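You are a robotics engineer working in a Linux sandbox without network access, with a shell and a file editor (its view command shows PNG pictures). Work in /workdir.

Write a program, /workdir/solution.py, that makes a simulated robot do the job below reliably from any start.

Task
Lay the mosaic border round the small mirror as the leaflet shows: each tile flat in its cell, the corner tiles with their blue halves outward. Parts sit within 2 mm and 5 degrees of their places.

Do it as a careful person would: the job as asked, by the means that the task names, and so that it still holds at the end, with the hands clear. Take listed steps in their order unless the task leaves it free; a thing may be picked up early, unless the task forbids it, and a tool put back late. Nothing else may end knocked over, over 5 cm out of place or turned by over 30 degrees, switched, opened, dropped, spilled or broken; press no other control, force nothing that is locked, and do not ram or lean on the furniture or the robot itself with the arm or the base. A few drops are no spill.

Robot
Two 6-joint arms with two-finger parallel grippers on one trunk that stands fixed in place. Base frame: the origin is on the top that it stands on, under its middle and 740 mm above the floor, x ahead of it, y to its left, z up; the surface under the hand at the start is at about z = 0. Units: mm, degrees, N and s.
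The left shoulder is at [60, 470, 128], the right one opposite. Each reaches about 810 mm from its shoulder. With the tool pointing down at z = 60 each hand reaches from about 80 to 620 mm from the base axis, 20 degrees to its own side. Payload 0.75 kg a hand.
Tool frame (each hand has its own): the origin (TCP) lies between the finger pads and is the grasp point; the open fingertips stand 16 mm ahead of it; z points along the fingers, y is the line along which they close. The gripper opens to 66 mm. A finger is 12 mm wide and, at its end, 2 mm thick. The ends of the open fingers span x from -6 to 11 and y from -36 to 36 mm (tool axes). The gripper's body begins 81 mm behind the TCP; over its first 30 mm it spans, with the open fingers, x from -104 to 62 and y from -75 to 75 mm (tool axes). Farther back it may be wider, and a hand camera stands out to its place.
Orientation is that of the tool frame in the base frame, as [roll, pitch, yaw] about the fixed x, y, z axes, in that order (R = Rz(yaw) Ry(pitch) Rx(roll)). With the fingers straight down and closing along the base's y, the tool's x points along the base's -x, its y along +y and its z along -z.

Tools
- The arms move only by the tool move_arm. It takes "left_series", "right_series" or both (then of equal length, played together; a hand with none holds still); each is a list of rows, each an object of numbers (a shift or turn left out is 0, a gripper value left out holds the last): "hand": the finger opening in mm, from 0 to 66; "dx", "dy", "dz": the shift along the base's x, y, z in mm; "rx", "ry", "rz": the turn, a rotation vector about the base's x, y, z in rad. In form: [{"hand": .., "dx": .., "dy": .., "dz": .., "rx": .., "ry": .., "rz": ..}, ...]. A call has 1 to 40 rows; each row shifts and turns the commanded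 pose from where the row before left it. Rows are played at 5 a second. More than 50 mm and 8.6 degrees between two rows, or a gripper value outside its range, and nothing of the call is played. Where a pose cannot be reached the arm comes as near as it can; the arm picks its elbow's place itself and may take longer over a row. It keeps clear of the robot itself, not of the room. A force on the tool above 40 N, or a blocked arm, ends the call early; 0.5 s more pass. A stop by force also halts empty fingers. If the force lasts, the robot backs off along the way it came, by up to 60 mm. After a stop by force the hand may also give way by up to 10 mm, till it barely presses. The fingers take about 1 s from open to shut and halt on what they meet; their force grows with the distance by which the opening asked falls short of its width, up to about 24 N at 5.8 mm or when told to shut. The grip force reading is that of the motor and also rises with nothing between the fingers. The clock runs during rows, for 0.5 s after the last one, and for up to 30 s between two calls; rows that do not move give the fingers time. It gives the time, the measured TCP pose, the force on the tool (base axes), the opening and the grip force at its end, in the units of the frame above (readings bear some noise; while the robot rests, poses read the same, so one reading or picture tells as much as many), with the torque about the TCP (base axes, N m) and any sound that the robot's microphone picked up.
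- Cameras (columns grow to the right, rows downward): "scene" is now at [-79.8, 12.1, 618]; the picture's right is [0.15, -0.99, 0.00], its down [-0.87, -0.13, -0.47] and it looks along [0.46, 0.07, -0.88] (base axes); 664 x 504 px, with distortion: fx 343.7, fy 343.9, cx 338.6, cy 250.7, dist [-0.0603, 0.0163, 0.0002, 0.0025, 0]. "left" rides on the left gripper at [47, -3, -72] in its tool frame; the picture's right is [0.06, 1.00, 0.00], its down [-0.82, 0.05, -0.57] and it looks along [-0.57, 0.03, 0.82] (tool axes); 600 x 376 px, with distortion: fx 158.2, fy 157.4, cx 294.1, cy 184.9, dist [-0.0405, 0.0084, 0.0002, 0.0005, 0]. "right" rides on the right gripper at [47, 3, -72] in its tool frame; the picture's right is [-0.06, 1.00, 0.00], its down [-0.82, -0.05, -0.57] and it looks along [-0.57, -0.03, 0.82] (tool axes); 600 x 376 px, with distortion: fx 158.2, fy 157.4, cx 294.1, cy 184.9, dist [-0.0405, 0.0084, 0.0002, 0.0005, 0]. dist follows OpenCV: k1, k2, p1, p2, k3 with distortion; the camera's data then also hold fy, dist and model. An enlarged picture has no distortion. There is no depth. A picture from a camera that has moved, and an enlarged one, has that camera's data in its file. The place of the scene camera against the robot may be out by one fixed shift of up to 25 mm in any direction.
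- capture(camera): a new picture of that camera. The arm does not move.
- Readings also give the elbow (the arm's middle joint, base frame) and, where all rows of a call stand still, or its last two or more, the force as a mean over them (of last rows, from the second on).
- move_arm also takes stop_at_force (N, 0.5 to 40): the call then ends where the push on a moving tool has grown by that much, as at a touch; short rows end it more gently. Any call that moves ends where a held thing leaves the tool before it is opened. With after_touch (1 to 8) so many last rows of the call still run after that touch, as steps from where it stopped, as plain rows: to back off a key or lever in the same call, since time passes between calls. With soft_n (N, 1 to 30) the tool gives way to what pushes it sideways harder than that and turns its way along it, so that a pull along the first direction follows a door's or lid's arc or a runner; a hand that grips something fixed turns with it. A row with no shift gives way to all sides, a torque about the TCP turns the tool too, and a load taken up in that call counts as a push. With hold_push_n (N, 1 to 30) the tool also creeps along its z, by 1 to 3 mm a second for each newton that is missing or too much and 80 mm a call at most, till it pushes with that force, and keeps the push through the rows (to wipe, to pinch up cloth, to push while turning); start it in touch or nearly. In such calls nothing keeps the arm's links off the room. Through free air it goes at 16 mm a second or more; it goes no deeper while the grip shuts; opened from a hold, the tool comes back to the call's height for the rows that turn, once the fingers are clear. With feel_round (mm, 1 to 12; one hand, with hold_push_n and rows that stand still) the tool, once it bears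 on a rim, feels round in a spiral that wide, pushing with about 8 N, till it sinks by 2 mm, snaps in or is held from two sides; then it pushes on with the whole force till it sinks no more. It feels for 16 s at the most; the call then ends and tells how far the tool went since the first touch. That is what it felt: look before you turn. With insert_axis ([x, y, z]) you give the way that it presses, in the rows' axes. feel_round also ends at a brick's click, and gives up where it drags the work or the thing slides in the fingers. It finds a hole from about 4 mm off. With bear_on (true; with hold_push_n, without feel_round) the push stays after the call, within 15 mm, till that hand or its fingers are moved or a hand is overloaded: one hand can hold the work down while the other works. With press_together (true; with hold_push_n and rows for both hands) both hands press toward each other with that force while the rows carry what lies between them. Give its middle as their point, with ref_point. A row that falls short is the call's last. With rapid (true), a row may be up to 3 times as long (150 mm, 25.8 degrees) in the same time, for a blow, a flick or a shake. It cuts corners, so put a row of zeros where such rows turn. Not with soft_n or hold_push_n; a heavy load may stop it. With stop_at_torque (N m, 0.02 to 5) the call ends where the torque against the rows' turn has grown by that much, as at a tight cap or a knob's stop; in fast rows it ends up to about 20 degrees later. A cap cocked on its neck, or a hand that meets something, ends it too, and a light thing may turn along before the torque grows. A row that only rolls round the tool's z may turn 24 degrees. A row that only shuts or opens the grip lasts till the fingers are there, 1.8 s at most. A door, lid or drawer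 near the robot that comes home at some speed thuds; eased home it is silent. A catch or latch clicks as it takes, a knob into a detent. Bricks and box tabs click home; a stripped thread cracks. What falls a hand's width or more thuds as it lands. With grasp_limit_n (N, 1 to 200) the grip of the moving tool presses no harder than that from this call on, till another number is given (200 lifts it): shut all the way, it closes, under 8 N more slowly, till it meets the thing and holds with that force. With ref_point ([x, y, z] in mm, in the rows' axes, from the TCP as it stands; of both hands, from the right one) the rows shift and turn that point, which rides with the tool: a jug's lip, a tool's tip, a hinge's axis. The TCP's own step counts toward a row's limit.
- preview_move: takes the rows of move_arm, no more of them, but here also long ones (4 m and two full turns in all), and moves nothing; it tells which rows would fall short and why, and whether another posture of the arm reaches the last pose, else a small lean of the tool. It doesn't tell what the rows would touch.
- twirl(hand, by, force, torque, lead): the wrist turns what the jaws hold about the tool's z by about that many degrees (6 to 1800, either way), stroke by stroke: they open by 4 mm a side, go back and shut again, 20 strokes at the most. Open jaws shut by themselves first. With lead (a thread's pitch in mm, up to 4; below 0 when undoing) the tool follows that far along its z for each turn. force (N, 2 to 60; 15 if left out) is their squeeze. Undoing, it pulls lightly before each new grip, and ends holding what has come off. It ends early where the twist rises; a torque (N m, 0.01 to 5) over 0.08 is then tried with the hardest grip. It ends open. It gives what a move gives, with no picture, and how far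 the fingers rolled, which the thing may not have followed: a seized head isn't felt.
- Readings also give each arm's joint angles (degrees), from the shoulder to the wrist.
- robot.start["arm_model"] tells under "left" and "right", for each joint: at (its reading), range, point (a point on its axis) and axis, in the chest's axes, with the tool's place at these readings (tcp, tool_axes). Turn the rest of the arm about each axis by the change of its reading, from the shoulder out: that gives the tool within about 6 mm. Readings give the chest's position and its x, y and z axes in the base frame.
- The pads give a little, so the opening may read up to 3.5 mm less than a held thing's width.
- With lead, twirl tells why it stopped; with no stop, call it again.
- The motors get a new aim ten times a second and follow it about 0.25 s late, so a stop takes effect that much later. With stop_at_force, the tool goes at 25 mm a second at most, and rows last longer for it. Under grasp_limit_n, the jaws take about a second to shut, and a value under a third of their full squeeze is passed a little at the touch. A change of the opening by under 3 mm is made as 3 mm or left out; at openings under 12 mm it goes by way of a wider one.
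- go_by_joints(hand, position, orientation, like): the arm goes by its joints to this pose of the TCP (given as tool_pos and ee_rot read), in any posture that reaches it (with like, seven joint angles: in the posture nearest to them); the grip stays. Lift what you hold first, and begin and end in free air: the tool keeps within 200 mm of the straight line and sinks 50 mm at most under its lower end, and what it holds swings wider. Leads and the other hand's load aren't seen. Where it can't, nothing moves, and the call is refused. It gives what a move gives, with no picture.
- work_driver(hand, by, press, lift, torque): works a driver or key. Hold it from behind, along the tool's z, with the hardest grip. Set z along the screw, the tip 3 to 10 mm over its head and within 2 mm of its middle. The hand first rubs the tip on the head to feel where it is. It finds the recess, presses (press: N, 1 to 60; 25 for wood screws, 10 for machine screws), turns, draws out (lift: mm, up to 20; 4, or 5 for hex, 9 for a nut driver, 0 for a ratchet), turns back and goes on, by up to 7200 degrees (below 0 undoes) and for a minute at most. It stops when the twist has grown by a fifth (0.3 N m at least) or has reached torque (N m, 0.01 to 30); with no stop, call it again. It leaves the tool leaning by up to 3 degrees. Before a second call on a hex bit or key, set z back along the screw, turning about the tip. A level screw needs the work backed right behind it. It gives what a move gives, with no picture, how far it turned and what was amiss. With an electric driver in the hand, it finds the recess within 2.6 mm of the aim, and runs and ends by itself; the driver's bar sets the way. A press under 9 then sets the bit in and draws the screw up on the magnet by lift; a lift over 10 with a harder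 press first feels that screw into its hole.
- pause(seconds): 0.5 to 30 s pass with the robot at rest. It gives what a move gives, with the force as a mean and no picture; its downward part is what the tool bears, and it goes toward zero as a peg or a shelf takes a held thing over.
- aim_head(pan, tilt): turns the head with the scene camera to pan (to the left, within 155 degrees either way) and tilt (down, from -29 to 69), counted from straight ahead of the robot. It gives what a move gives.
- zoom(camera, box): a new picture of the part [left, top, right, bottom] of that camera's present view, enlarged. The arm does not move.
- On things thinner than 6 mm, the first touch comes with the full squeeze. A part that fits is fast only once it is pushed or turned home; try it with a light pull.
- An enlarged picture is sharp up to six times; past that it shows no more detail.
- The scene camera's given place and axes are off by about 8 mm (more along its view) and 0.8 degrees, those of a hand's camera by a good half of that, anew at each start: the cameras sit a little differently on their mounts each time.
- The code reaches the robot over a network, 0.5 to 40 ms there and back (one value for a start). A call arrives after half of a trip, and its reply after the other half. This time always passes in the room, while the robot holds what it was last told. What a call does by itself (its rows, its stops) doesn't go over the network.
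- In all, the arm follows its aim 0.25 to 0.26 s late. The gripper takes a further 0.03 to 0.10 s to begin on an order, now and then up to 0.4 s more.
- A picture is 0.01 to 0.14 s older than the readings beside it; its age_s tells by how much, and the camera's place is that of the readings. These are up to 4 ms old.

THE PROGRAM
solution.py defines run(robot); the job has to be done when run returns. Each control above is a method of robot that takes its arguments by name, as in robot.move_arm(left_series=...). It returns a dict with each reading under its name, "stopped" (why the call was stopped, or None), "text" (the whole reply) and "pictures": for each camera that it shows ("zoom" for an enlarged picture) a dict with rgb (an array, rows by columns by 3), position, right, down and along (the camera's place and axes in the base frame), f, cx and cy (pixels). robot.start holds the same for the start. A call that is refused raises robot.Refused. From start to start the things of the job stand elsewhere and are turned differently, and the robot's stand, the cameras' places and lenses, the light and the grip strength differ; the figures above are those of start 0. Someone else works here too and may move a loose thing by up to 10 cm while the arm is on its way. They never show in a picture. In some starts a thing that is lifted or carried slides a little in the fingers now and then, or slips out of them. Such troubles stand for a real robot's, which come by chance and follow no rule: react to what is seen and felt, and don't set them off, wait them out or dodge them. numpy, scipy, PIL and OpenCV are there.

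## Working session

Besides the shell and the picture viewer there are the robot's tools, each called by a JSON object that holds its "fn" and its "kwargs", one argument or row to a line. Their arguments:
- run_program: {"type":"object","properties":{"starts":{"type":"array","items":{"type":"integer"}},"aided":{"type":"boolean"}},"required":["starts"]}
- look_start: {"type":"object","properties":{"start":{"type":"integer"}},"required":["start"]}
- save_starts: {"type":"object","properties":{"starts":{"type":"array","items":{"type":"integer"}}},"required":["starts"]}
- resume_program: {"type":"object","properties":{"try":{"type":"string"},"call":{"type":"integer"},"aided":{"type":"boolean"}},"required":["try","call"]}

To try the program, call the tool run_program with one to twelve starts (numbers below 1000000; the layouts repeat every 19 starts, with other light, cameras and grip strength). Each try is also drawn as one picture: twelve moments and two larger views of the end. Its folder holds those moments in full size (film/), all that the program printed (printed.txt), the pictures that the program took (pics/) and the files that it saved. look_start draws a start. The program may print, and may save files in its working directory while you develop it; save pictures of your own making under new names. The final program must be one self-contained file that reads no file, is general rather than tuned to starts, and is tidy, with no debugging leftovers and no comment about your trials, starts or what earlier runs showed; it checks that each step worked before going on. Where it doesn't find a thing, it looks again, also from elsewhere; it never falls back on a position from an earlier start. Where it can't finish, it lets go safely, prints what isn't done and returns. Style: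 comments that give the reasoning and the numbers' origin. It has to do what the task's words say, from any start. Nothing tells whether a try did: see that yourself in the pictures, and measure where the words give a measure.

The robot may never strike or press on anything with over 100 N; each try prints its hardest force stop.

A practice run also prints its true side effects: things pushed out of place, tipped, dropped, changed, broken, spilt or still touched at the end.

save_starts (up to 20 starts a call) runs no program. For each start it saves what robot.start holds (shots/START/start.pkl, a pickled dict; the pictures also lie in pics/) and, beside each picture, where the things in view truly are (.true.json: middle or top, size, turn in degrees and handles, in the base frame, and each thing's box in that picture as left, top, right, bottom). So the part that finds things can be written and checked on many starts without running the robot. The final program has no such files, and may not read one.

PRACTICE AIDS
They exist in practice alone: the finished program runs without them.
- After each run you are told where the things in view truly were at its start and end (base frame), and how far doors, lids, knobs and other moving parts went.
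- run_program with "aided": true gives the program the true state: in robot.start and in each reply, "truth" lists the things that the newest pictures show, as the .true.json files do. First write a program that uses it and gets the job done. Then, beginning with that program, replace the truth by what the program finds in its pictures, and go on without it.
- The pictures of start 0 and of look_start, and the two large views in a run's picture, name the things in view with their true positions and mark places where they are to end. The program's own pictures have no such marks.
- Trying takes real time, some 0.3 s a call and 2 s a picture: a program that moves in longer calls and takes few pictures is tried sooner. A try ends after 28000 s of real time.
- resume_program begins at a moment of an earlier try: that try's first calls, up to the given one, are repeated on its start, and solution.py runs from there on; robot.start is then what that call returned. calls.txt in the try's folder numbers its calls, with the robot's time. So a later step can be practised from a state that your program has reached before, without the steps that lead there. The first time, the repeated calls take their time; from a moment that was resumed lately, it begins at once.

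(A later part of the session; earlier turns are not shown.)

View /tmp/a.png

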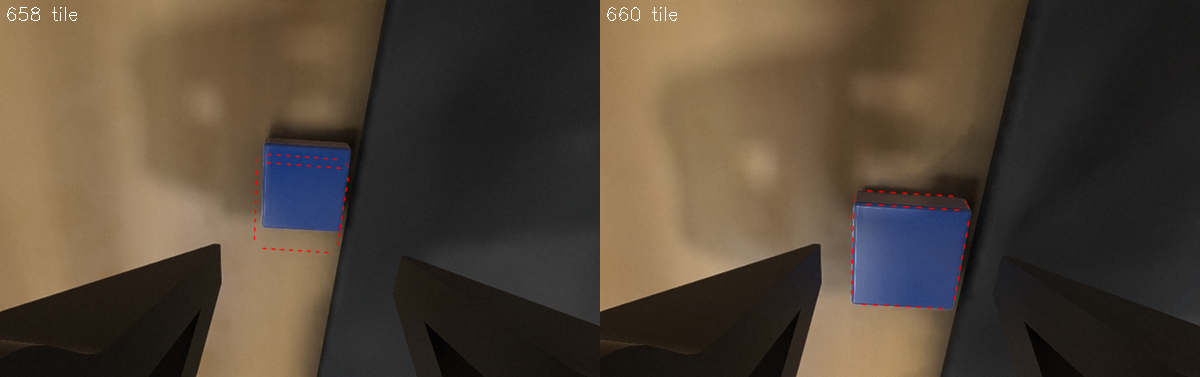

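```bash
cd /workdir && wc -l src/*.py && cat src/a_geo.py src/b_arm.py
```

```text
   79 src/a_geo.py
  233 src/b_arm.py
   97 src/c_view.py
  212 src/d_tile.py
  144 src/e_board.py
   76 src/f_calib.py
  751 src/g_job.py
   34 src/x_log.py
 1626 total
from itertools import product

import cv2
import numpy as np
from scipy.ndimage import gaussian_filter1d, maximum_filter1d
from scipy.optimize import least_squares
from scipy.spatial.transform import Rotation

X, Y, Z = np.eye(3)


def rot(vector):
    """Rotation matrix of a rotation vector in radians."""
    return cv2.Rodrigues(np.asarray(vector, float))[0]


def rotvec(matrix):
    return Rotation.from_matrix(matrix[:3, :3]).as_rotvec()


def pose(place=(0, 0, 0), turn=np.eye(3)):
    frame = np.eye(4)
    frame[:3, :3], frame[:3, 3] = turn, place
    return frame


def flat(x, y, z, yaw=0.0):
    """A level frame, turned by yaw degrees."""
    return pose((x, y, z), rot(Z * np.radians(yaw)))


def nudge(step):
    """The frame of a small shift (mm) and turn (rad)."""
    return pose(step[:3], rot(step[3:6]))


def raised(frame, z):
    """The same frame, lifted to z if it is lower."""
    return pose(Z * max(z - frame[2, 3], 0)) @ frame


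def inv(frame):
    return pose(-frame[:3, :3].T @ frame[:3, 3], frame[:3, :3].T)


def apply(frame, points):
    return np.asarray(points, float) @ frame[:3, :3].T + frame[:3, 3]


def gap(a, b):
    """Shift and turn that lead from frame a to frame b, in a's axes."""
    between = inv(a) @ b
    return np.r_[between[:3, 3], rotvec(between)]


def unit(vectors):
    return vectors / np.maximum(np.linalg.norm(vectors, axis=-1, keepdims=True), 1e-9)


def meeting(rays):
    """The point nearest to some rays, each given by two points."""
    across = [np.cross(np.eye(3), unit(end - start)) for start, end in rays]
    return np.linalg.lstsq(np.vstack(across), np.concatenate([a @ ray[0] for a, ray in zip(across, rays)]), rcond=None)[0]


def yaw_of(frame):
    return np.degrees(np.arctan2(frame[1, 0] - frame[0, 1], frame[0, 0] + frame[1, 1]))


def tilt_of(frame):
    return np.degrees(np.arccos(np.clip(abs(frame[2, 2]), 0, 1)))


def wrap(angle, period=360.0):
    return (angle + period / 2) % period - period / 2


# The tool pointing straight down, fingers closing along y, hand camera on the -x side.
DOWN = pose(turn=np.diag([-1.0, 1.0, -1.0]))


class Trouble(Exception):
    """A step has failed in a way that the caller may try again."""


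BODY = np.array([(x, y, -81) for x, y in ((-104, -40), (-104, 40), (-50, -65), (-50, 65), (62, -50), (62, 50), (0, -70), (0, 70), (62, 0), (-104, 0))])


class Arm:
    """One arm, steered in joint angles (degrees) so that each joint's friction can be allowed for."""

    JOINTS = [0, 1, 3, 4, 5, 6]  # the third of the seven readings is a joint that this arm lacks

    def __init__(self, robot, name):
        self.robot, self.name = robot, name
        self.side = 1 if name == "left" else -1
        model, chest = robot.start["arm_model"][name], np.array(robot.start["chest position"])
        self.at = np.array(model["at"])[self.JOINTS]
        self.points = np.array(model["point"])[self.JOINTS] + chest
        self.axes = unit(np.array(model["axis"])[self.JOINTS])
        self.home = pose(model["tcp"] + chest, Rotation.from_matrix(np.array(model["tool_axes"]).T).as_matrix())
        self.shoulder = self.points[1]
        self.arm_length = np.linalg.norm(np.diff(self.points[[1, 2, 4]], axis=0), axis=1).sum()
        self.hand_length = np.linalg.norm(self.home[:3, 3] - self.points[4])
        self.aim, self.lost = None, True
        self.read(robot.start)
        picture = robot.start["pictures"][name]
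        axes = Rotation.from_matrix(np.array([picture["right"], picture["down"], picture["along"]]).T).as_matrix()
        self.given_mount = self.mount = inv(self.pose) @ pose(picture["position"], axes)
        self.errors, self.balance = np.zeros(8), np.ones(3, np.float32)

    def chain(self, q):
        """Tool pose for these angles, with the joints' axes and a point on each."""
        frame, axes, points = np.eye(4), np.empty((6, 3)), np.empty((6, 3))
        for i, angle in enumerate(np.radians(q - self.at)):
            axes[i], points[i] = frame[:3, :3] @ self.axes[i], apply(frame, self.points[i])
            turn = rot(self.axes[i] * angle)
            frame = frame @ pose(self.points[i] - turn @ self.points[i], turn)
        return frame @ self.home, axes, points

    def fk(self, q):
        return self.chain(q)[0]

    def bent(self, q):
        """How far the joints truly stand from their readings: a fixed part, and a sag of shoulder and elbow."""
        upper, fore = np.radians([q[1], q[1] + q[2]])
        sag = [0, (np.sin(upper) + np.sin(fore)) / 2 - 0.8, np.sin(fore) - 0.9, 0, 0, 0]
        return self.errors[:6] + sag * self.errors[[6, 6, 7, 7, 7, 7]]

    def tool(self, q):
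        """The true pose of the tool at these readings."""
        return self.fk(q + self.bent(q))

    def jacobian(self, q):
        """Tool pose, and its motion (mm, rad; base axes) for one degree of each joint."""
        frame, axes, points = self.chain(q)
        return frame, np.radians(np.vstack([np.cross(axes, frame[:3, 3] - points).T, axes.T]))

    def ik(self, goal, q=None):
        """Angles at which the motors read this tool pose, near q or else with the elbow up; None if out of reach."""
        out = goal[:3, 3] - self.hand_length * goal[:3, 2] - self.shoulder
        if np.linalg.norm(out) > self.arm_length - 3:
            return None
        fresh = q is None
        if fresh:
            swing = np.degrees(np.arctan2(-self.side * out[1], out[0]))
            q = np.array([swing, 10, 90, 0, 80, swing + self.side * yaw_of(goal @ DOWN)])
        for _ in range(25):
            frame, jac = self.jacobian(q)
            step = np.linalg.solve(jac, np.r_[goal[:3, 3] - frame[:3, 3], rotvec(goal[:3, :3] @ frame[:3, :3].T)])
            q = q + step * min(1.0, 20 / max(abs(step).max(), 1e-9))
            if abs(step).max() < 0.02:
                return np.r_[q[:5], wrap(q[5])] if fresh else q
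        return None

    def solve(self, goal, near=None):
        """Readings at which the tool truly has this pose."""
        q = self.ik(goal, near)
        return None if q is None else q - self.bent(q - self.bent(q))

    def room(self, q):
        """By about how many degrees these readings stay within what the arm may safely do."""
        if q is None:
            return -99.0
        frame, _, points = self.chain(q + self.bent(q))
        body = apply(frame, BODY)
        clear = [45 - self.side * (points[2, 1] - self.shoulder[1]),
                 np.linalg.norm(body[:, :2], axis=1).min() - 50,
                 np.linalg.norm(body[:, :2] - self.shoulder[:2], axis=1).min() - 70,
                 (490 + 0.68 * body[:, 2] - body[:, 0]).min(),
                 body[:, 2].min() - 45]
        return min(q[2] - 26, 120 - q[4], q[4] - 20, 169 - abs(q[5]), 60 - abs(q[3]), min(clear) / 4)

    def read(self, reply):
        name = self.name
        self.pose = pose(reply[name + "_tool_pos"],
                         Rotation.from_euler("xyz", reply[name + "_ee_rot"], degrees=True).as_matrix())
        # The joints are read to 0.1 degree, which is 0.8 mm at the tool; the pose tells them more finely.
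        rough = np.array(reply[name + "_joint angles"], float)[self.JOINTS]
        fine = self.ik(self.pose, rough)
        self.q = rough if fine is None else fine
        self.opening, self.push = reply[name + "_opening"], reply[name + "_ft_force"][2]

    def here(self):
        return self.tool(self.q)

    def look(self, box):
        return View(self.robot.zoom(camera=self.name, box=box)["pictures"]["zoom"], self)

    def band(self, q):
        """Middle and half width of each joint's dead band (its reading less its aim), from sweeps of single joints.

        The shoulder's grows with the reach, as its load does.
        """
        reach = np.linalg.norm((self.chain(q)[2][4] - self.shoulder)[:2])
        return (np.array([0, 0.003 * reach, 0.35, 0, 0.03, 0]),
                np.array([0.15, 0.25 + 0.002 * reach, 0.3, 0.05, 0.08, 0.1]))

    def anchor(self, q):
        """Go to these angles by an absolute move in free air, after which the commanded pose is known."""
        goal = self.fk(q)
        self.read(self.robot.go_by_joints(
            hand=self.name, position=goal[:3, 3].tolist(), like=np.insert(q, 2, 0).tolist(),
            orientation=Rotation.from_matrix(goal[:3, :3]).as_euler("xyz", degrees=True).tolist()))
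        self.aim, self.lost = goal, False

    def follow(self, path, grip=None, touch=False):
        """Play a list of joint angles, leading each joint by its dead band on the side that it moves to.

        With touch the move may end on something, and the lead is then taken off so that it doesn't press.
        """
        aims, before, way = [], self.q, np.zeros(6)
        for q in path:
            # The arm is over a row late. Where the shoulder or the elbow turns back, it needs time to arrive first.
            if (way * (q - before) < -0.02)[1:3].any():
                aims += [aims[-1]] * 2
            way = np.where(abs(q - before) > 0.02, np.sign(q - before), way)
            middle, half = self.band(q)
            aims.append(q - middle + way * half)
            before = q
        if len(path) == 1:
            # A very short step sticks and then jumps; a shake of the shoulder's aim within its band loosens it.
            aims.insert(0, aims[0] - np.eye(6)[1] * 0.5 * (way[1] or 1))
        if touch:
            aims += [aims[-1], aims[-1], aims[-1] - np.eye(6)[1] * half[1]]
        rows = []
        for aim in map(self.fk, aims):
            shift, turn = aim[:3, 3] - self.aim[:3, 3], rotvec(aim[:3, :3] @ self.aim[:3, :3].T)
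            parts = int(max(np.linalg.norm(shift) / 49.5, np.linalg.norm(turn) / 0.149)) + 1  # a row's limits
            rows += [dict(zip(("dx", "dy", "dz", "rx", "ry", "rz"), (np.r_[shift, turn] / parts).tolist()))
                     for _ in range(parts)]
            self.aim = aim
        if grip is not None:
            rows[0]["hand"] = float(grip)
        q0 = self.q
        for first in range(0, len(rows), 40):
            reply = self.robot.move_arm(**{self.name + "_series": rows[first:first + 40]})
            self.read(reply)
            self.robot.mark(hand=self.name, goal=q, q=self.q, q0=q0, free=not touch, rows=len(rows)) #dbg
            if reply["stopped"]:
                break
        if reply["stopped"] or abs(self.q - q).max() > 8 or np.linalg.norm(gap(self.pose, self.fk(q))[:3]) > 30:
            # Either way the robot has made the measured pose the commanded one.
            self.aim, self.lost = self.fk(self.q - self.band(self.q)[0] / 2), True
            raise Trouble(reply["stopped"] or "the arm fell short")
        if not touch:
            # The commanded pose drifts. Most of a single miss is chance, so only a share is allowed for.
            self.aim = self.fk(aims[-1] + 0.4 * np.clip(self.q - q, -1, 1))
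        # Friction alone reads as up to 6 N.
        if self.push > 15 and self.pose[2, 3] < 75 and self.pose[2, 3] < self.fk(q0)[2, 3] + 5:
            raise Trouble("something is under the hand")

    def grip(self, opening):
        """Open or shut the fingers while the arm stands still."""
        self.read(self.robot.move_arm(**{self.name + "_series": [{"hand": float(opening)}]}))

    def line(self, start, goal):
        """Joint angles along a straight line of the tool, at most 40 mm and 8 degrees apart."""
        a, b, change = self.fk(start)[:3, 3], self.fk(goal)[:3, 3], goal - start
        swing = abs(change[5] - change[0]) + abs(change[3]) + abs(change[[1, 2, 4]].sum())
        count = int(max(np.linalg.norm(b - a) / 40, swing / 8)) + 1
        path = []
        for share in np.arange(1, count) / count:
            seed = start + share * change
            q = self.ik(pose(a + share * (b - a), self.fk(seed)[:3, :3]), seed)
            path.append(q if self.room(q) > -1 else seed)
        return path + [goal]

    def lifted(self, q, z):
        """Angles that put the tool over the same place, at z or higher. At the end of its reach the shoulder alone lifts."""
        up = self.solve(raised(self.tool(q), z), q)
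        return up if self.room(up) > -3 else self.lowered(min(self.tool(q)[2, 3] - z, 0), q)

    def go(self, stations, grip=None):
        """Go in straight lines through a list of joint angles, slowing down before the last."""
        path, goal = [self.q], stations[-1]
        for station in stations:
            path += self.line(path[-1], station)
        path = [q for before, q in zip(path, path[1:]) if abs(q - before).max() > 0.05] or [goal]
        last = ([self.q] + path)[-2]
        self.follow(path[:-1] + [goal + (last - goal) * 0.3, goal], grip)

    def rise(self, z):
        self.go([self.lifted(self.q, z)])

    def travel(self, frame, height=None, grip=None):
        """Take the tool to a pose: straight, or with the TCP at least at that height on the way across."""
        goal = self.solve(frame, None if height else self.q)
        if self.room(goal) < -3:
            raise Trouble("a place is out of reach")
        self.go([self.lifted(self.q, height), self.lifted(goal, height), goal] if height else [goal], grip)

    def settle(self, frame, within):
        """Go straight to a pose, and correct by the readings till the tool is within so many mm of it."""
        self.travel(frame)
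        for _ in range(4):
            if np.linalg.norm(gap(self.here(), frame) * [1, 1, 1, 40, 40, 40]) < within:
                return
            self.follow([self.solve(frame, self.q)])

    def step(self, q, point, joints, axes, change):
        """Angles that shift a point of the tool or turn it along the given axes (0 to 5), by the given joints alone."""
        frame, jac = self.jacobian(q + self.bent(q))
        jac[:3] += np.cross(jac[3:], point - frame[:3, 3], axis=0)
        q = q.copy()
        q[joints] += np.linalg.solve(jac[np.ix_(axes, joints)], np.asarray(change)[axes])
        return q

    def lowered(self, depth, q=None):
        """Angles that lower the tool by the shoulder alone: with the other joints at rest it strays least."""
        q = self.q if q is None else q
        return self.step(q, self.tool(q)[:3, 3], [1], [2], Z * -depth)
```

```bash
cd /workdir && cat src/c_view.py src/d_tile.py
```

```text
class View:
    """An enlarged hand-camera picture: a plain pinhole, white-balanced, with the arm's state at that time."""

    def __init__(self, picture, arm):
        self.rgb = np.asarray(picture["rgb"], np.float32) * arm.balance
        self.f, self.middle = picture["f"], np.array([picture["cx"], picture["cy"]]) + PIXEL_ORIGIN
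        self.size = np.array(self.rgb.shape[1::-1])
        self.arm, self.q, self.opening = arm, arm.q, arm.opening
        self.camera = arm.tool(arm.q) @ arm.mount

    def pixels(self, points):
        """Pixels of points that are given in the camera's frame."""
        return self.f * points[..., :2] / np.maximum(points[..., 2:], 1e-3) + self.middle

    def sample(self, pixels):
        where = pixels.reshape(-1, pixels.shape[-2], 2).astype(np.float32)
        values = cv2.remap(self.rgb, where, None, cv2.INTER_LINEAR, borderMode=cv2.BORDER_REPLICATE)
        return values.reshape(pixels.shape[:-1] + (3,))

    def shows(self, points, fingers=True):
        """Which points (camera frame) lie in the picture, and not in the two quadrants that the fingers fill."""
        pixels = self.pixels(points)
        good = ((pixels > 3) & (pixels < self.size - 4)).all(-1) & (points[..., 2] > 20)
        if fingers:
            eye, ray = self.arm.mount[:3, 3], points @ self.arm.mount[:3, :3].T
            level = eye + ray * (TIP[2] - eye[2]) / np.maximum(ray[..., 2:], 1e-3)
            good &= (level[..., 0] > TIP[0] + 1) | (abs(level[..., 1]) < self.opening / 2 - 1)
        return good

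    def from_above(self, low, high, z, step):
        """The picture laid onto the level plane at z: colours, where they are valid, and their x, y, z."""
        x, y = np.meshgrid(np.arange(low[0], high[0], step), np.arange(low[1], high[1], step))
        places = np.dstack([x, y, np.full_like(x, z)])
        points = apply(inv(self.camera), places)
        return self.sample(self.pixels(points)), self.shows(points), places

    def across(self, frame, points, along, outward, offsets, spread):
        """Colour profiles across model edges (offsets in mm), each a mean over a short piece of the edge."""
        sideways = np.array([-spread, 0, spread])[:, None, None] * along[:, None, None]
        places = points[:, None, None] + sideways + offsets[:, None] * outward[:, None, None]
        return self.sample(self.pixels(apply(frame, places))).mean(1)


PIXEL_ORIGIN = 0.0
TIP = np.array([8.0, 0.0, 16.0])


def peak(response, offsets):
    """Place and height of each row's highest value, between samples by a parabola."""
    rows, best = np.arange(len(response)), response.argmax(1)
    inner = np.clip(best, 1, response.shape[1] - 2)
    a, b, c = (response[rows, inner + k] for k in (-1, 0, 1))
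    part = np.clip(0.5 * (a - c) / np.minimum(a - 2 * b + c, -1e-9), -1, 1)
    return offsets[inner] + part * (offsets[1] - offsets[0]), np.where(best == inner, b, 0)


def first_peak(response, least):
    """Each row's response up to its first peak that is higher than least, and zero from there on."""
    passed = np.maximum.accumulate((response[:, :-1] > least) & (np.diff(response) < 0), axis=1)
    return response * ~np.pad(passed[:, :-1], ((0, 0), (2, 0)))


def hidden(eye, points, boxes, spare=2.5):
    """Which points are hidden from the eye by one of the tiles whose poses are given, but for the last few mm."""
    blocked = np.zeros(len(points), bool)
    for box in boxes:
        start = apply(inv(box), eye)
        ray = apply(inv(box), points) - start
        ray[abs(ray) < 1e-6] = 1e-6
        a, b = (TILE + 0.5 - start) / ray, (-TILE - 0.5 - start) / ray
        enter, leave = np.minimum(a, b).max(1), np.maximum(a, b).min(1)
        blocked |= (enter < leave) & (enter < 1 - spare / np.linalg.norm(ray, axis=1))
    return blocked


def fit_edges(frame, measure, reaches, expected, doubt):
    """Fit a thing's pose in the camera's frame to edges found ever nearer to the model's.

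    measure(frame, reach) gives rows of: model point, edge direction, found point (in the thing's frame), error.
    A found point and the edge's direction span a plane with the camera; the model point should lie in it.
    doubt holds the standard errors (mm, degrees) of the expected pose.
    Returns the pose, its covariance, and the misfits (mm) of the last edges found.
    """
    firmness = 1 / (np.array(doubt) * np.radians([57.3] * 3 + [1] * 3)) ** 2
    for reach in reaches:
        rows = measure(frame, reach)
        points, error = rows[:, :3], rows[:, 9]
        planes = unit(np.cross(apply(frame, rows[:, 6:9]), rows[:, 3:6] @ frame[:3, :3].T))
        for turn in range(1, 7):
            misfit, normal = (apply(frame, points) * planes).sum(1), planes @ frame[:3, :3]
            pull = np.c_[normal, np.cross(points, normal)]
            weight = 1 / (error * (1 + (misfit / np.maximum(2.5 * error, 0.7 * reach / turn ** 1.5)) ** 2)) ** 2
            spread = np.linalg.inv(pull.T @ (pull * weight[:, None]) + np.diag(firmness))
            frame = frame @ nudge(spread @ (firmness * gap(frame, expected) - pull.T @ (weight * misfit)))
    return frame, spread, (apply(frame, points) * planes).sum(1)


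TILE = np.array([14.0, 14.0, 5.5])  # half sizes; a corner tile's blue half lies towards +x +y
CORNERS = TILE * np.array(list(product((-1, 1), repeat=3)))
BEVEL = 0.8


def colour_masks(rgb):
    """Teal, blue, yellow and colourless pixels, by the logarithms of red and blue against green."""
    red, green, blue = np.log(np.moveaxis(rgb, -1, 0) + 4)
    u, w, lit = red - green, blue - green, rgb.max(-1) > 38
    return {"teal": lit & (u < -0.2) & (w < 0.08) & (w > -0.4),
            "blue": lit & (w > 0.2) & (u < 0.15),
            "yellow": lit & (w < -0.42) & (u < -0.4 * w),
            "white": (abs(u - 0.02) < 0.14) & (w > -0.3) & (w <= 0.2)}


def blobs(view, low, high, z, step, known=(), margin=1.5, white=(80, 0.7)):
    """Outlines of the patches of tile colour and tile size, seen on the plane at z.

    The tiles known (kind, pose), grown by a margin, are left out wherever the picture has their colour.
    white gives the least blue that counts as white: as a level (the mat is 60), and as a share of the green.
    """
    rgb, valid, places = view.from_above(low, high, z, step)
    rgb = cv2.GaussianBlur(rgb, (0, 0), 0.7)
    masks = colour_masks(rgb)
    wide = np.ones((int(48 / step) | 1,) * 2, np.uint8)
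    ground = cv2.morphologyEx(cv2.GaussianBlur(rgb[..., 2], (0, 0), 2 / step), cv2.MORPH_OPEN, wide)
    masks["white"] &= rgb[..., 2] > np.maximum(1.35 * ground + 8, np.maximum(white[0], white[1] * rgb[..., 1]))
    eye = view.camera[:3, 3]
    for kind, frame in known:
        rays = apply(frame, CORNERS + margin * np.sign(CORNERS) * (1, 1, 0)) - eye
        shadow = (eye[:2] + rays[:, :2] * (z - eye[2]) / rays[:, 2:] - low) / step
        covered = cv2.fillConvexPoly(np.zeros(valid.shape, np.uint8), cv2.convexHull(shadow.round().astype(np.int32)), 1)
        for colour in {"white", "blue" if kind == "corner" else kind}:
            masks[colour] &= covered == 0
    small = np.ones((max(int(2.4 / step), 2) | 1,) * 2, np.uint8)
    edge = cv2.dilate((~valid).astype(np.uint8), np.ones((3, 3), np.uint8), borderValue=1) > 0
    found = []
    for kind in ("teal", "yellow", "blue"):
        mask = masks[kind] | masks["white"] if kind == "blue" else masks[kind]
        mask = cv2.morphologyEx((mask & valid).astype(np.uint8), cv2.MORPH_CLOSE, np.ones((3, 3), np.uint8))
        count, labels, stats, _ = cv2.connectedComponentsWithStats(cv2.morphologyEx(mask, cv2.MORPH_OPEN, small))
        for label in range(1, count):
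            if not 250 < stats[label, 4] * step ** 2 < 1900:
                continue
            part = labels == label
            outline = cv2.convexHull(places[part][:, :2].astype(np.float32))[:, 0]
            if not edge[part].any() and max(cv2.minAreaRect(outline)[1]) < 54:
                found.append(outline.astype(float))
    return found


def poses_for(view, outline, z, starts, free):
    """Move tile poses till their shadows from the camera on the plane at z match an outline.

    Outlines are compared by their extent in 24 directions. free scales the six ways in which a pose may move.
    """
    eye, angles = view.camera[:3, 3], np.arange(24) * np.pi / 12
    ways = np.c_[np.cos(angles), np.sin(angles)]
    wanted = ((outline - eye[:2]) @ ways.T).max(0)
    turns, places = np.array([s[:3, :3] for s in starts]), np.array([s[:3, 3] for s in starts])
    for _ in range(12):
        arms = np.einsum("nij,kj->nki", turns, CORNERS - 0.3 * np.sign(CORNERS))
        corners = arms + places[:, None] - eye
        scale = (z - eye[2]) / corners[..., 2]
        extent = scale[..., None] * (corners[..., :2] @ ways.T)
        pick = np.arange(len(starts))[:, None], extent.argmax(1)
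        misfit = wanted - extent.max(1)
        pull = np.dstack([scale[pick][..., None] * ways, -extent.max(1) / corners[pick][..., 2]])
        pull = np.dstack([pull, np.cross(arms[pick], pull) / 14]) * free
        step = np.linalg.solve(pull.transpose(0, 2, 1) @ pull + 0.05 * np.eye(6),
                               np.einsum("nkj,nk->nj", pull, misfit)[..., None])[..., 0] * free
        places = places + step[:, :3]
        turns = Rotation.from_rotvec(np.clip(step[:, 3:] / 14, -0.3, 0.3)).as_matrix() @ turns
    errors = np.sqrt((misfit ** 2).mean(1))
    return [(errors[n], upright(pose(places[n], turns[n]))) for n in errors.argsort()]


def upright(frame):
    """The same tile with its upper face as +z: a half turn about the diagonal keeps the blue half in place."""
    return frame if frame[2, 2] >= 0 else frame @ pose(turn=rot(np.pi * unit(X + Y)))


def quarter(count):
    return flat(0, 0, 0, 90 * count)


def tile_edges(eye, kind):
    """Points on the edges of a tile that an eye (tile frame) sees: place, direction, outward, weight."""
    # Measured on seated tiles: a corner tile has sharp edges and looks 0.1 mm smaller all round.
    (radius, inset), rows = (0.0, 0.1) if kind == "corner" else (BEVEL, 0.0), []
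    facing = (abs(eye) - TILE) / np.linalg.norm(eye)
    for axis, j, k in ((0, 1, 2), (1, 0, 2), (2, 0, 1)):
        along, steps = np.eye(3)[axis], np.arange(-10.5, 11, 3) if axis < 2 else np.array([-1.7, 1.7])
        for sign_j, sign_k in product((-1, 1), repeat=2):
            # A face counts as seen if it looks 0.8 mm wide or more.
            seen = [s * eye[a] > 0 and 2 * TILE[b] * facing[a] > 0.8 for a, b, s in ((j, k, sign_j), (k, j, sign_k))]
            if any(seen):
                slant = sign_j * np.eye(3)[j] + sign_k * np.eye(3)[k]
                core = slant * (TILE - radius - inset)
                outward = unit(np.cross(core - eye, along))
                outward *= np.sign(outward @ slant + 1e-9)
                place = core + radius * (unit(slant) if all(seen) else outward)
                weight = 0.35 if all(seen) and radius else 1.0 if axis < 2 and sign_k * eye[2] > 0 else 0.5
                rows += [np.r_[place + s * along, along, outward, weight] for s in steps]
    if kind == "corner" and facing[2] > 0.2:
        rows += [np.r_[s, -s, TILE[2] * np.sign(eye[2]), unit(X - Y), unit(X + Y), 1.0] for s in np.arange(-10, 11, 4)]
    return np.array(rows)


def steps_found(view, frame, edges, reach, top):
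    """Where the colour changes across each edge (mm outward), and how much for its brightness.

    A neighbour's edge is only 3 mm off and may be the stronger one. So a wide search from a tile's upper face
    (top tells which edges bound it) ends at the first clear change.
    """
    pixel = np.linalg.norm(apply(frame, edges[:, :3]), axis=1).mean() / view.f
    step = max(0.4 * pixel, reach / 25)
    offsets = np.arange(-int(reach / step) - 6, int(reach / step) + 7) * step
    colours = view.across(frame, edges[:, :3], edges[:, 3:6], edges[:, 6:9], offsets, 1.0)
    change = np.linalg.norm(gaussian_filter1d(colours, 2, axis=1, order=1), axis=2)[:, 5:-5] * 5
    change /= np.linalg.norm(colours, axis=2).mean(1, keepdims=True) + 60
    if reach > 1:
        first = first_peak(change, np.maximum(0.12, 0.2 * change.max(1, keepdims=True)))
        change = np.where(np.reshape(top, (-1, 1)), first, change)
    place, height = peak(change * (1 - 0.3 * (offsets[5:-5] / reach) ** 2), offsets[5:-5])
    return place, height, pixel


def fit_tile(view, frame, kind, reaches, doubt, expected=None, others=(), sunk=False):
    """Refine a tile's pose (base frame) on its edges. Also gives how well the picture bears them out, 0 to 1."""
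    eye, support = view.camera[:3, 3], []

    def measure(seen, reach):
        world = view.camera @ seen
        edges = tile_edges(inv(seen)[:3, 3], kind)
        edges = edges[edges[:, 2] > (-3 if sunk else -np.inf)]
        edges = edges[view.shows(apply(seen, edges[:, :3]), False) & ~hidden(eye, apply(world, edges[:, :3]), others)]
        if len(edges) < 8:
            support[:] = [0.0, 0.0]
            return np.zeros((0, 10))
        place, height, pixel = steps_found(view, seen, edges, reach, edges[:, 2] > 4)
        good = np.clip(height / 0.1, 0, 1) * np.exp(-0.5 * (place / (0.15 + 0.4 * pixel)) ** 2)
        support[:] = [np.average(good, weights=edges[:, 9]), ((good - 0.3) * np.maximum(edges[:, 9], 0.5)).sum()]
        error = np.hypot(0.05, 0.25 * pixel) / edges[:, 9] * np.maximum(1, 0.12 / (height + 1e-6))
        return np.c_[edges[:, :6], edges[:, :3] + place[:, None] * edges[:, 6:9], error][height > 0.02]

    back = inv(view.camera)
    seen = fit_edges(back @ frame, measure, reaches, back @ (frame if expected is None else expected), doubt)[0]
    measure(seen, reaches[-1])
    return view.camera @ seen, *support


def read_face(view, frame, expected=None):
    """The kind of a tile by the colours of its upper face, its pose with the blue half set right, and how sure.

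    Glare turns any colour white, so a little colour speaks against a white tile, and the kind expected has a lead.
    """
    spots = np.array([(x, y, TILE[2]) for x in np.arange(-10.5, 11, 3) for y in np.arange(-10.5, 11, 3)])
    masks = colour_masks(view.sample(view.pixels(apply(inv(view.camera) @ frame, spots))[None])[0])
    options = [(masks[kind].mean(), kind, frame) for kind in ("teal", "yellow", "blue")]
    options.append((masks["white"].mean() - 1.5 * max(share for share, _, _ in options), "white", frame))
    for count in range(4):
        side = spots @ quarter(count)[:3, :3] @ (X + Y)
        options.append(((masks["blue"][side > 2].mean() + masks["white"][side < -2].mean()) / 2, "corner",
                        frame @ quarter(count)))
    sure, kind, frame = max(options, key=lambda option: option[0] + 0.2 * (option[1] == expected))
    return kind, frame, sure


def see_tile(view, outline, z, expected):
    """The tile behind an outline, lying flat if its edges bear that out and else any way.

    Returns a score, how well its edges are borne out, how sure its kind is, the kind and the pose.
    """
    centre = np.r_[(outline.max(0) + outline.min(0)) / 2, z]
    level = [flat(*centre, yaw) for yaw in (0, 30, 60)]
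    leaning = [pose(centre, rot(np.radians(tilt) * flat(0, 0, 0, way)[:3, 0]) @ start[:3, :3])
               for tilt in (25, 65) for way in range(0, 360, 60) for start in level]
    guesses = [(poses_for(view, outline, z, level, np.array([1, 1, 1, 0, 0, 1]))[0][1], 0.7)]
    for error, frame in poses_for(view, outline, z, leaning, np.ones(6)):
        if len(guesses) < 7 and all(frame[:3, 2] @ other[:3, 2] < 0.99 for other, _ in guesses):
            guesses.append((frame, 15))
    results = []
    for frame, slack in guesses:
        kind, frame, _ = read_face(view, frame, expected)
        frame, borne, score = fit_tile(view, frame, kind, (2.5, 1.5, 0.8), (5, 5, 8, slack, slack, 15))
        kind, frame, sure = read_face(view, frame, expected)
        # The mat's edge, the board and other tiles are 10 mm high or more: a tile that leans on one leans far.
        odd = 0 if slack < 1 else 2 if tilt_of(frame) > 14 else 7
        results.append((score + 10 * sure - odd, borne, sure, kind, frame))
    return max(results, key=lambda result: result[0])


def find_tile(view, frame, kind, known=()):
    """The tile that lies within 22 mm of a pose, as see_tile gives it; None if there is none.

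    A white half in shade is as dark as the mat, and the sheen on mat or table is as pale as a white half.
    So other limits for white are tried till the fit is a good one.
    """
    place, found, tried = frame[:3, 3], [], []
    for white in ((80, 0.7), (100, 0.85), (60, 0.85), (125, 0.85), (80, 0.85), (160, 0.85)):
        for outline in blobs(view, place[:2] - 55, place[:2] + 55, place[2] + 2, 0.4, known, white=white):
            span = np.r_[outline.min(0), outline.max(0)]
            if abs(outline.mean(0) - place[:2]).max() < 30 and all(abs(span - other).max() > 1 for other in tried):
                tried.append(span)
                found.append(see_tile(view, outline, place[2] + 2, kind))
        found = [fit for fit in found if fit[1] > 0.55 and fit[2] > 0.5 and abs(fit[4][:3, 3] - place).max() < 22]
        if any(fit[1] > 0.85 for fit in found):
            break
    return max(found, key=lambda fit: fit[0], default=None)
```

```bash
cd /workdir && cat src/e_board.py src/f_calib.py src/x_log.py build.sh
```

```text
PITCH, RIB, BOARD, BOARD_Z = 31.0, 2.0, np.array([99.0, 83.5]), 24.0
PLAY = 0.75   # how far a tile can shift from the middle of its cell: (31 - 1.5 - 28) / 2
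RING = [(i, j) for i in range(6) for j in range(5) if i in (0, 5) or j in (0, 4)]

# The leaflet's border seen from above (top row first), and the order of its steps.
PATTERN = ("ctbytc",
           "w....y",
           "b....b",
           "y....w",
           "ctybtc")
ORDER = ("corner", "teal", "yellow", "blue", "white")
KIND = {cell: next(kind for kind in ORDER if kind[0] == PATTERN[4 - cell[1]][cell[0]]) for cell in RING}
OUTWARD = {(5, 4): 0, (0, 4): 1, (0, 0): 2, (5, 0): 3}  # quarter turns that put a corner tile's blue half outward


def is_wood(rgb):
    """The board's wood has about half as much blue as red; a yellow tile has less, the ribs have more."""
    return (rgb[..., 0] > 1.2 * rgb[..., 2]) & (rgb[..., 2] > 0.3 * rgb[..., 0])


def seat(cell):
    """Where a tile lies in a cell, in the board's frame, whose z = 0 is the top of the ribs."""
    return flat((cell[0] - 2.5) * PITCH, (cell[1] - 2) * PITCH, TILE[2] - RIB)


# Points on the ribs' upper edges round each cell, each with the direction along the rib and out of the cell.
RIBS = np.array([np.r_[seat(cell)[:3, 3] * (1, 1, 0) + (TILE[0] + PLAY) * way + s * np.cross(Z, way), np.cross(Z, way), way]
                 for cell, way, s in product(RING, (X, Y, -X, -Y), (-9, -3, 3, 9))])


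def rim_points(eye):
    """Points on the board's outline as an eye sees it; the board is 12 mm thick, its edges rounded by 1.5 mm."""
    rows, radius = [], 1.5
    for outward, half, length in ((X, *BOARD), (-X, *BOARD), (Y, *BOARD[::-1]), (-Y, *BOARD[::-1])):
        along, over = np.cross(Z, outward), eye @ outward < half
        core = outward * (half - radius) - Z * (RIB + (radius if over else 12 - radius))
        normal = unit(np.cross(core - eye, along))
        normal *= np.sign(normal @ outward)
        rows += [np.r_[core + radius * normal + s * along, along, normal, 1 if over else 0.3]
                 for s in np.arange(8 - length, length - 7, 7)]
    return np.array(rows)


def ribs_found(view, frame, ribs, reach):
    """From a cell's floor outward, the rib's top is the first thing that is paler: more blue for its red, in any shade."""
    step = max(0.15, 0.3 * apply(frame, ribs[:, :3])[:, 2].mean() / view.f)
    offsets = np.arange(-int(reach / step) - 10, int(reach / step) + 11) * step
    colours = view.across(frame, ribs[:, :3], ribs[:, 3:6], ribs[:, 6:9], offsets, 2.0)
    floor = colours[:, :5].mean(1)
    shares = colours / (floor[:, None] + 1)
    rise = gaussian_filter1d(shares[..., 2] - shares[..., 0], 2, axis=1, order=1)[:, 8:-8] * 5
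    place, height = peak(first_peak(rise, 0.06), offsets[8:-8])
    return place, (height > 0.06) & is_wood(floor)


def rim_found(view, frame, rim, reach):
    """At the outline, wood gives way to the dark mat or to the shade on the table."""
    step = 0.15
    offsets = np.arange(-int(reach / step) - 8, int(reach / step) + 9) * step
    colours = view.across(frame, rim[:, :3], rim[:, 3:6], rim[:, 6:9], offsets, 2.0)
    fall = -gaussian_filter1d(colours[..., 0], 2, axis=1, order=1) * 5 / (colours[..., 0].max(1, keepdims=True) + 20)
    place, height = peak(np.where(is_wood(np.roll(colours, 7, axis=1)), fall, 0)[:, 7:-7], offsets[7:-7])
    return place, height > 0.1


def fit_board(view, board, reaches, doubt, laid=None, marks=None, held=(), expected=None):
    """Refine the board's pose (base frame) on its ribs, its outline and the upper edges of laid tiles.

    laid maps cells to their tiles' poses on the board; of these, marks serve as landmarks (all, if it is None).
    Returns the pose, its covariance, and how many edge points agree with it of how many that should be seen.
    """
    laid, back, tally = laid or {}, inv(view.camera), {}

    def measure(seen, reach):
        eye = inv(seen)[:3, 3]
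        boxes = list(laid.values()) + [inv(view.camera @ seen) @ frame for frame in held]
        tops = [np.zeros((0, 10))]
        # A tile's edge is 3 mm from its neighbour's, so it is of use only when the fit is already near.
        for cell in () if reach >= 2 else laid if marks is None else marks:
            frame = laid[cell]
            edges = tile_edges(apply(inv(frame), eye), KIND[cell])[::2]
            edges = edges[edges[:, 9] == 1]
            tops.append(np.c_[apply(frame, edges[:, :3]), edges[:, 3:6] @ frame[:3, :3].T,
                              edges[:, 6:9] @ frame[:3, :3].T, edges[:, 9]])
        rows, tried = [np.zeros((0, 10))], 0
        for feature, edges in (("rib", RIBS), ("rim", rim_points(eye)), ("top", np.vstack(tops))):
            keep = view.shows(apply(seen, edges[:, :3]))
            for shift in (-3, 0.3) if feature == "rib" else (0,):
                keep &= ~hidden(eye, edges[:, :3] + shift * edges[:, 6:9], boxes, 2.5 * (feature == "top"))
            edges = edges[keep]
            if len(edges) == 0:
                continue
            pixel = apply(seen, edges[:, :3])[:, 2] / view.f
            if feature == "rib":
                (place, good), error = ribs_found(view, seen, edges, reach), np.hypot(0.08, 0.2 * pixel)
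            elif feature == "rim":
                (place, good), error = rim_found(view, seen, edges, reach), np.hypot(0.2, 0.3 * pixel) / edges[:, 9]
            else:
                place, height, _ = steps_found(view, seen, edges, reach, True)
                good, error = height > 0.06, np.hypot(0.35, 0.3 * pixel)
            rows.append(np.c_[edges[:, :6], edges[:, :3] + place[:, None] * edges[:, 6:9], error][good])
            # Where the board overhangs the mat, its outline is wood on wood and may well be missed.
            tried += good.sum() + (~good).sum() * (0.3 if feature == "rim" else 1)
        rows = np.vstack(rows)
        tally.update(tried=round(tried), allowed=np.clip(2 * rows[:, 9], 0.5, 0.8))
        return rows

    seen, spread, misfit = fit_edges(back @ board, measure, reaches, back @ (board if expected is None else expected), doubt)
    return view.camera @ seen, spread, int((abs(misfit) < tally["allowed"]).sum()), tally["tried"]


def spot_board(view):
    """Likely poses of the board, best first: a coloured ring round a colourless mirror, mostly on the grey mat."""
    step = 3.0
    rgb, valid, places = view.from_above((0, -360), (630, 360), BOARD_Z, step)
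    coloured = (np.clip((np.ptp(rgb, axis=2) / (rgb.max(2) + 30) - 0.1) / 0.15, 0, 1) - 0.5) * valid
    x, y = np.meshgrid(*[np.arange(-48, 49) * step] * 2)
    found = []
    for yaw in range(-90, 90, 4):
        local = abs(np.dstack([x, y]) @ flat(0, 0, 0, yaw)[:2, :2])
        out = (local - BOARD).max(2)
        ring, mirror, around = (out < 0) & (out > -37), (out <= -37) & (out > -62), (out >= 0) & (out < 14)
        stencil = ring / ring.sum() - 0.7 * mirror / mirror.sum() - 0.5 * around / around.sum()
        score = cv2.filter2D(coloured.astype(np.float32), -1, stencil.astype(np.float32), borderType=cv2.BORDER_CONSTANT)
        best = np.unravel_index(score.argmax(), score.shape)
        found.append((score[best], flat(*places[best], yaw)))
    return [frame for score, frame in sorted(found, key=lambda option: -option[0])[:3]]


def cell_state(view, board, cell, tiles):
    """Whether a cell shows its wooden floor ("empty") or a tile's colour ("filled"); None if it can't be seen."""
    home = board @ seat(cell)
    spots = apply(home, [(x, y, -TILE[2]) for x in range(-10, 11, 4) for y in range(-10, 11, 4)])
    others = [frame for frame in tiles if np.linalg.norm((frame - home)[:3, 3]) > 3]
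    points = apply(inv(view.camera), spots)
    points = points[view.shows(points) & ~hidden(view.camera[:3, 3], spots, others)]
    if len(points) < 9:
        return None
    rgb = view.sample(view.pixels(points)[None])[0]
    wood = (rgb[:, 0] > 1.1 * rgb[:, 1]) & (rgb[:, 1] > 1.1 * rgb[:, 2]) & ~colour_masks(rgb)["yellow"]
    log("   cell", cell, len(points), "wood %.2f" % wood.mean()) if len(tiles) > len(others) - 0 and wood.mean() > 0.1 or len(tiles) == len(others) and wood.mean() < 0.95 else None #dbg
    return "empty" if wood.mean() > 0.75 else "filled" if wood.mean() < 0.4 else None


# How far a hand camera may sit from its given place (mm, rad), and the opening from its reading (mm).
MOUNT_DOUBT = np.array([5, 5, 5, 0.009, 0.009, 0.009, 0.7])


def balance_for(views):
    """Colour gains that make the mat a grey of 60: it fills the darker half of the ground before the robot."""
    rgb = np.concatenate([colours[valid] for colours, valid, _ in
                          (view.from_above((250, -220), (420, 220), 10, 3) for view in views)])
    light = rgb.max(1)
    return (60 / np.median(rgb[(light > np.percentile(light, 10)) & (light < np.percentile(light, 55))], 0)).astype(np.float32)


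def fingertips(view):
    """Rays (x, y at depth 1) to the near inner corners of the two fingertips, seen against something bright.

    Each is a dark wedge that opens from straight down to about 70 degrees outward.
    """
    light = cv2.GaussianBlur(view.rgb.max(2), (0, 0), 0.8)
    x, y = np.meshgrid(*[np.arange(-24, 25)] * 2)
    columns, rows = np.meshgrid(*map(np.arange, view.size))
    rays = []
    for side in (-1, 1):
        angle = np.degrees(np.arctan2(side * x, y)) % 360
        sectors = [(angle > low) & (angle < high) & (np.hypot(x, y) < 24)
                   for low, high in ((10, 58), (95, 170), (170, 260), (260, 335))]
        dark, *bright = [cv2.filter2D(light, -1, (sector / sector.sum()).astype(np.float32)) for sector in sectors]
        given = view.pixels(apply(inv(view.arm.given_mount), TIP + side * Y * view.opening / 2))
        score = np.min(bright, 0) / (dark + 10) * (np.hypot(columns - given[0], rows - given[1]) < 100)
        row, column = np.unravel_index(score.argmax(), score.shape)
        patch = cv2.resize(cv2.getRectSubPix(light, (21, 21), (float(column), float(row))), None, fx=4, fy=4)
        inside = np.argwhere(patch <= max((dark + np.min(bright, 0))[row, column] / 2, patch.min()))[:, ::-1]
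        depth = inside @ (side, 1)
        tip = (inside[depth <= depth.min() + 2].mean(0) - 41.5) / 4 + (column, row)
        rays.append((tip - view.middle) / view.f)
    return np.array(rays)


def tip_misfit(mount, tips, slack):
    """How far (mm) the fingertips seen lie from where they should, for a camera at this place on the tool."""
    rows = []
    for opening, rays in tips:
        points = apply(inv(mount), [TIP + side * Y * (opening + slack) / 2 for side in (-1, 1)])
        rows.append(points[:, :2] - rays * points[:, 2:])
    return np.ravel(rows)


def calibrate(arms, board, sightings, tips):
    """Find each arm's joint errors and camera mount, and the board's pose, from pictures of the board.

    A sighting is (arm, joint readings, board in the camera's frame, its covariance).
    Returns the board's pose and each sighting's misfit in standard errors.
    """
    degree = np.radians(1)
    usual = np.r_[[2, 1.5, 1.5, 3, 3, 3, 0.7, 0.7], MOUNT_DOUBT]
    whiten = []
    for _, _, seen, spread in sightings:
        turn = seen[:3, :3]
        carry = np.block([[turn, np.cross(seen[:3, 3], turn, axis=0)], [0 * turn, turn]])
        whiten.append(np.linalg.inv(np.linalg.cholesky(
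            4 * carry @ spread @ carry.T + np.diag([0.35] * 3 + [0.1 * degree] * 3) ** 2)))
    level = flat(*board[:2, 3], BOARD_Z, yaw_of(board))

    def misfits(x):
        rows, place = [], level @ nudge(x[:6] * np.r_[50, 50, 2, 2 * degree, 2 * degree, 20 * degree])
        for arm, part in zip(arms, x[6:].reshape(len(arms), -1) * usual):
            arm.errors, arm.mount = part[:8], arm.given_mount @ nudge(part[8:14])
            rows.append(tip_misfit(arm.mount, tips.get(arm.name, ()), part[14]) / 0.2)
        for (arm, q, seen, _), scale in zip(sightings, whiten):
            rows.append(scale @ gap(np.eye(4), inv(arm.tool(q) @ arm.mount) @ place @ inv(seen)))
        return place, rows

    x = least_squares(lambda x: np.concatenate([x, *misfits(x)[1]]), np.zeros(6 + 15 * len(arms)), xtol=1e-3).x
    board, rows = misfits(x)
    return board, [np.sqrt(np.mean(row ** 2)) for row in rows[len(arms):]]


import pickle, traceback
np.set_printoptions(precision=2,suppress=True,linewidth=200)
_dbg=open('dbg.txt','w')
def log(*a): print(*a,file=_dbg,flush=True)
class Spy:
    """dev only: records every call"""
    def __init__(s,robot):
        s._r=robot; s.start=robot.start; s.Refused=robot.Refused; s.log=[]; s.truth={}
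        s._rec('start',{},robot.start)
        s.log[0]['cams']={k:{a:b for a,b in p.items() if a!='rgb'} for k,p in robot.start['pictures'].items()}
    def _rec(s,name,kw,r):
        d={a:b for a,b in r.items() if a not in('text','pictures')}
        d['tag']=name; d['kw']=kw; d['n']=len(s.log); s.log.append(d)
        if name=='zoom': d['hand']=kw['camera']; d['box']=kw['box']; d['kind']=''
        if r.get('truth'): s.truth=r['truth']
        if r.get('stopped') or 'out of reach' in r['text'] or 'leant' in r['text'] or 'short' in r['text'] or 'thud' in r['text']: log('ROBOT SAYS',d['n'],r.get('stopped'),'|',r['text'][-200:].replace('\n',' / ') if not r.get('stopped') else '')
    def __getattr__(s,name):
        def f(**kw):
            r=getattr(s._r,name)(**kw); s._rec(name,kw,r); return r
        return f
    def near(s,frame):
        T=[t for t in s.truth if 'tile' in t['name']]
        if not T: return ''
        t=min(T,key=lambda t:np.linalg.norm(np.array(t['centre'][:2])-frame[:2,3])); return 'TRUE %s d %.0f tilt %s z %s'%(t['name'].split()[0],np.linalg.norm(np.array(t['centre'][:2])-frame[:2,3]),t['tilt'],t['foot_top_z'])
    def mark(s,**k): s.log[-1].update(k)
    def save(s): pickle.dump(s.log,open('log.pkl','wb'))
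_run=run
def run(robot):
    robot=Spy(robot)
    try: _run(robot)
    except Exception: log(traceback.format_exc()); raise
    finally: robot.save()
#!/bin/bash
cd /workdir
if [ "$1" = final ]; then cat src/[a-w]_*.py | grep -v '#dbg$' > solution.py; else cat src/[a-x]_*.py > solution.py; fi
python3 -m py_compile solution.py && wc -l solution.py
```

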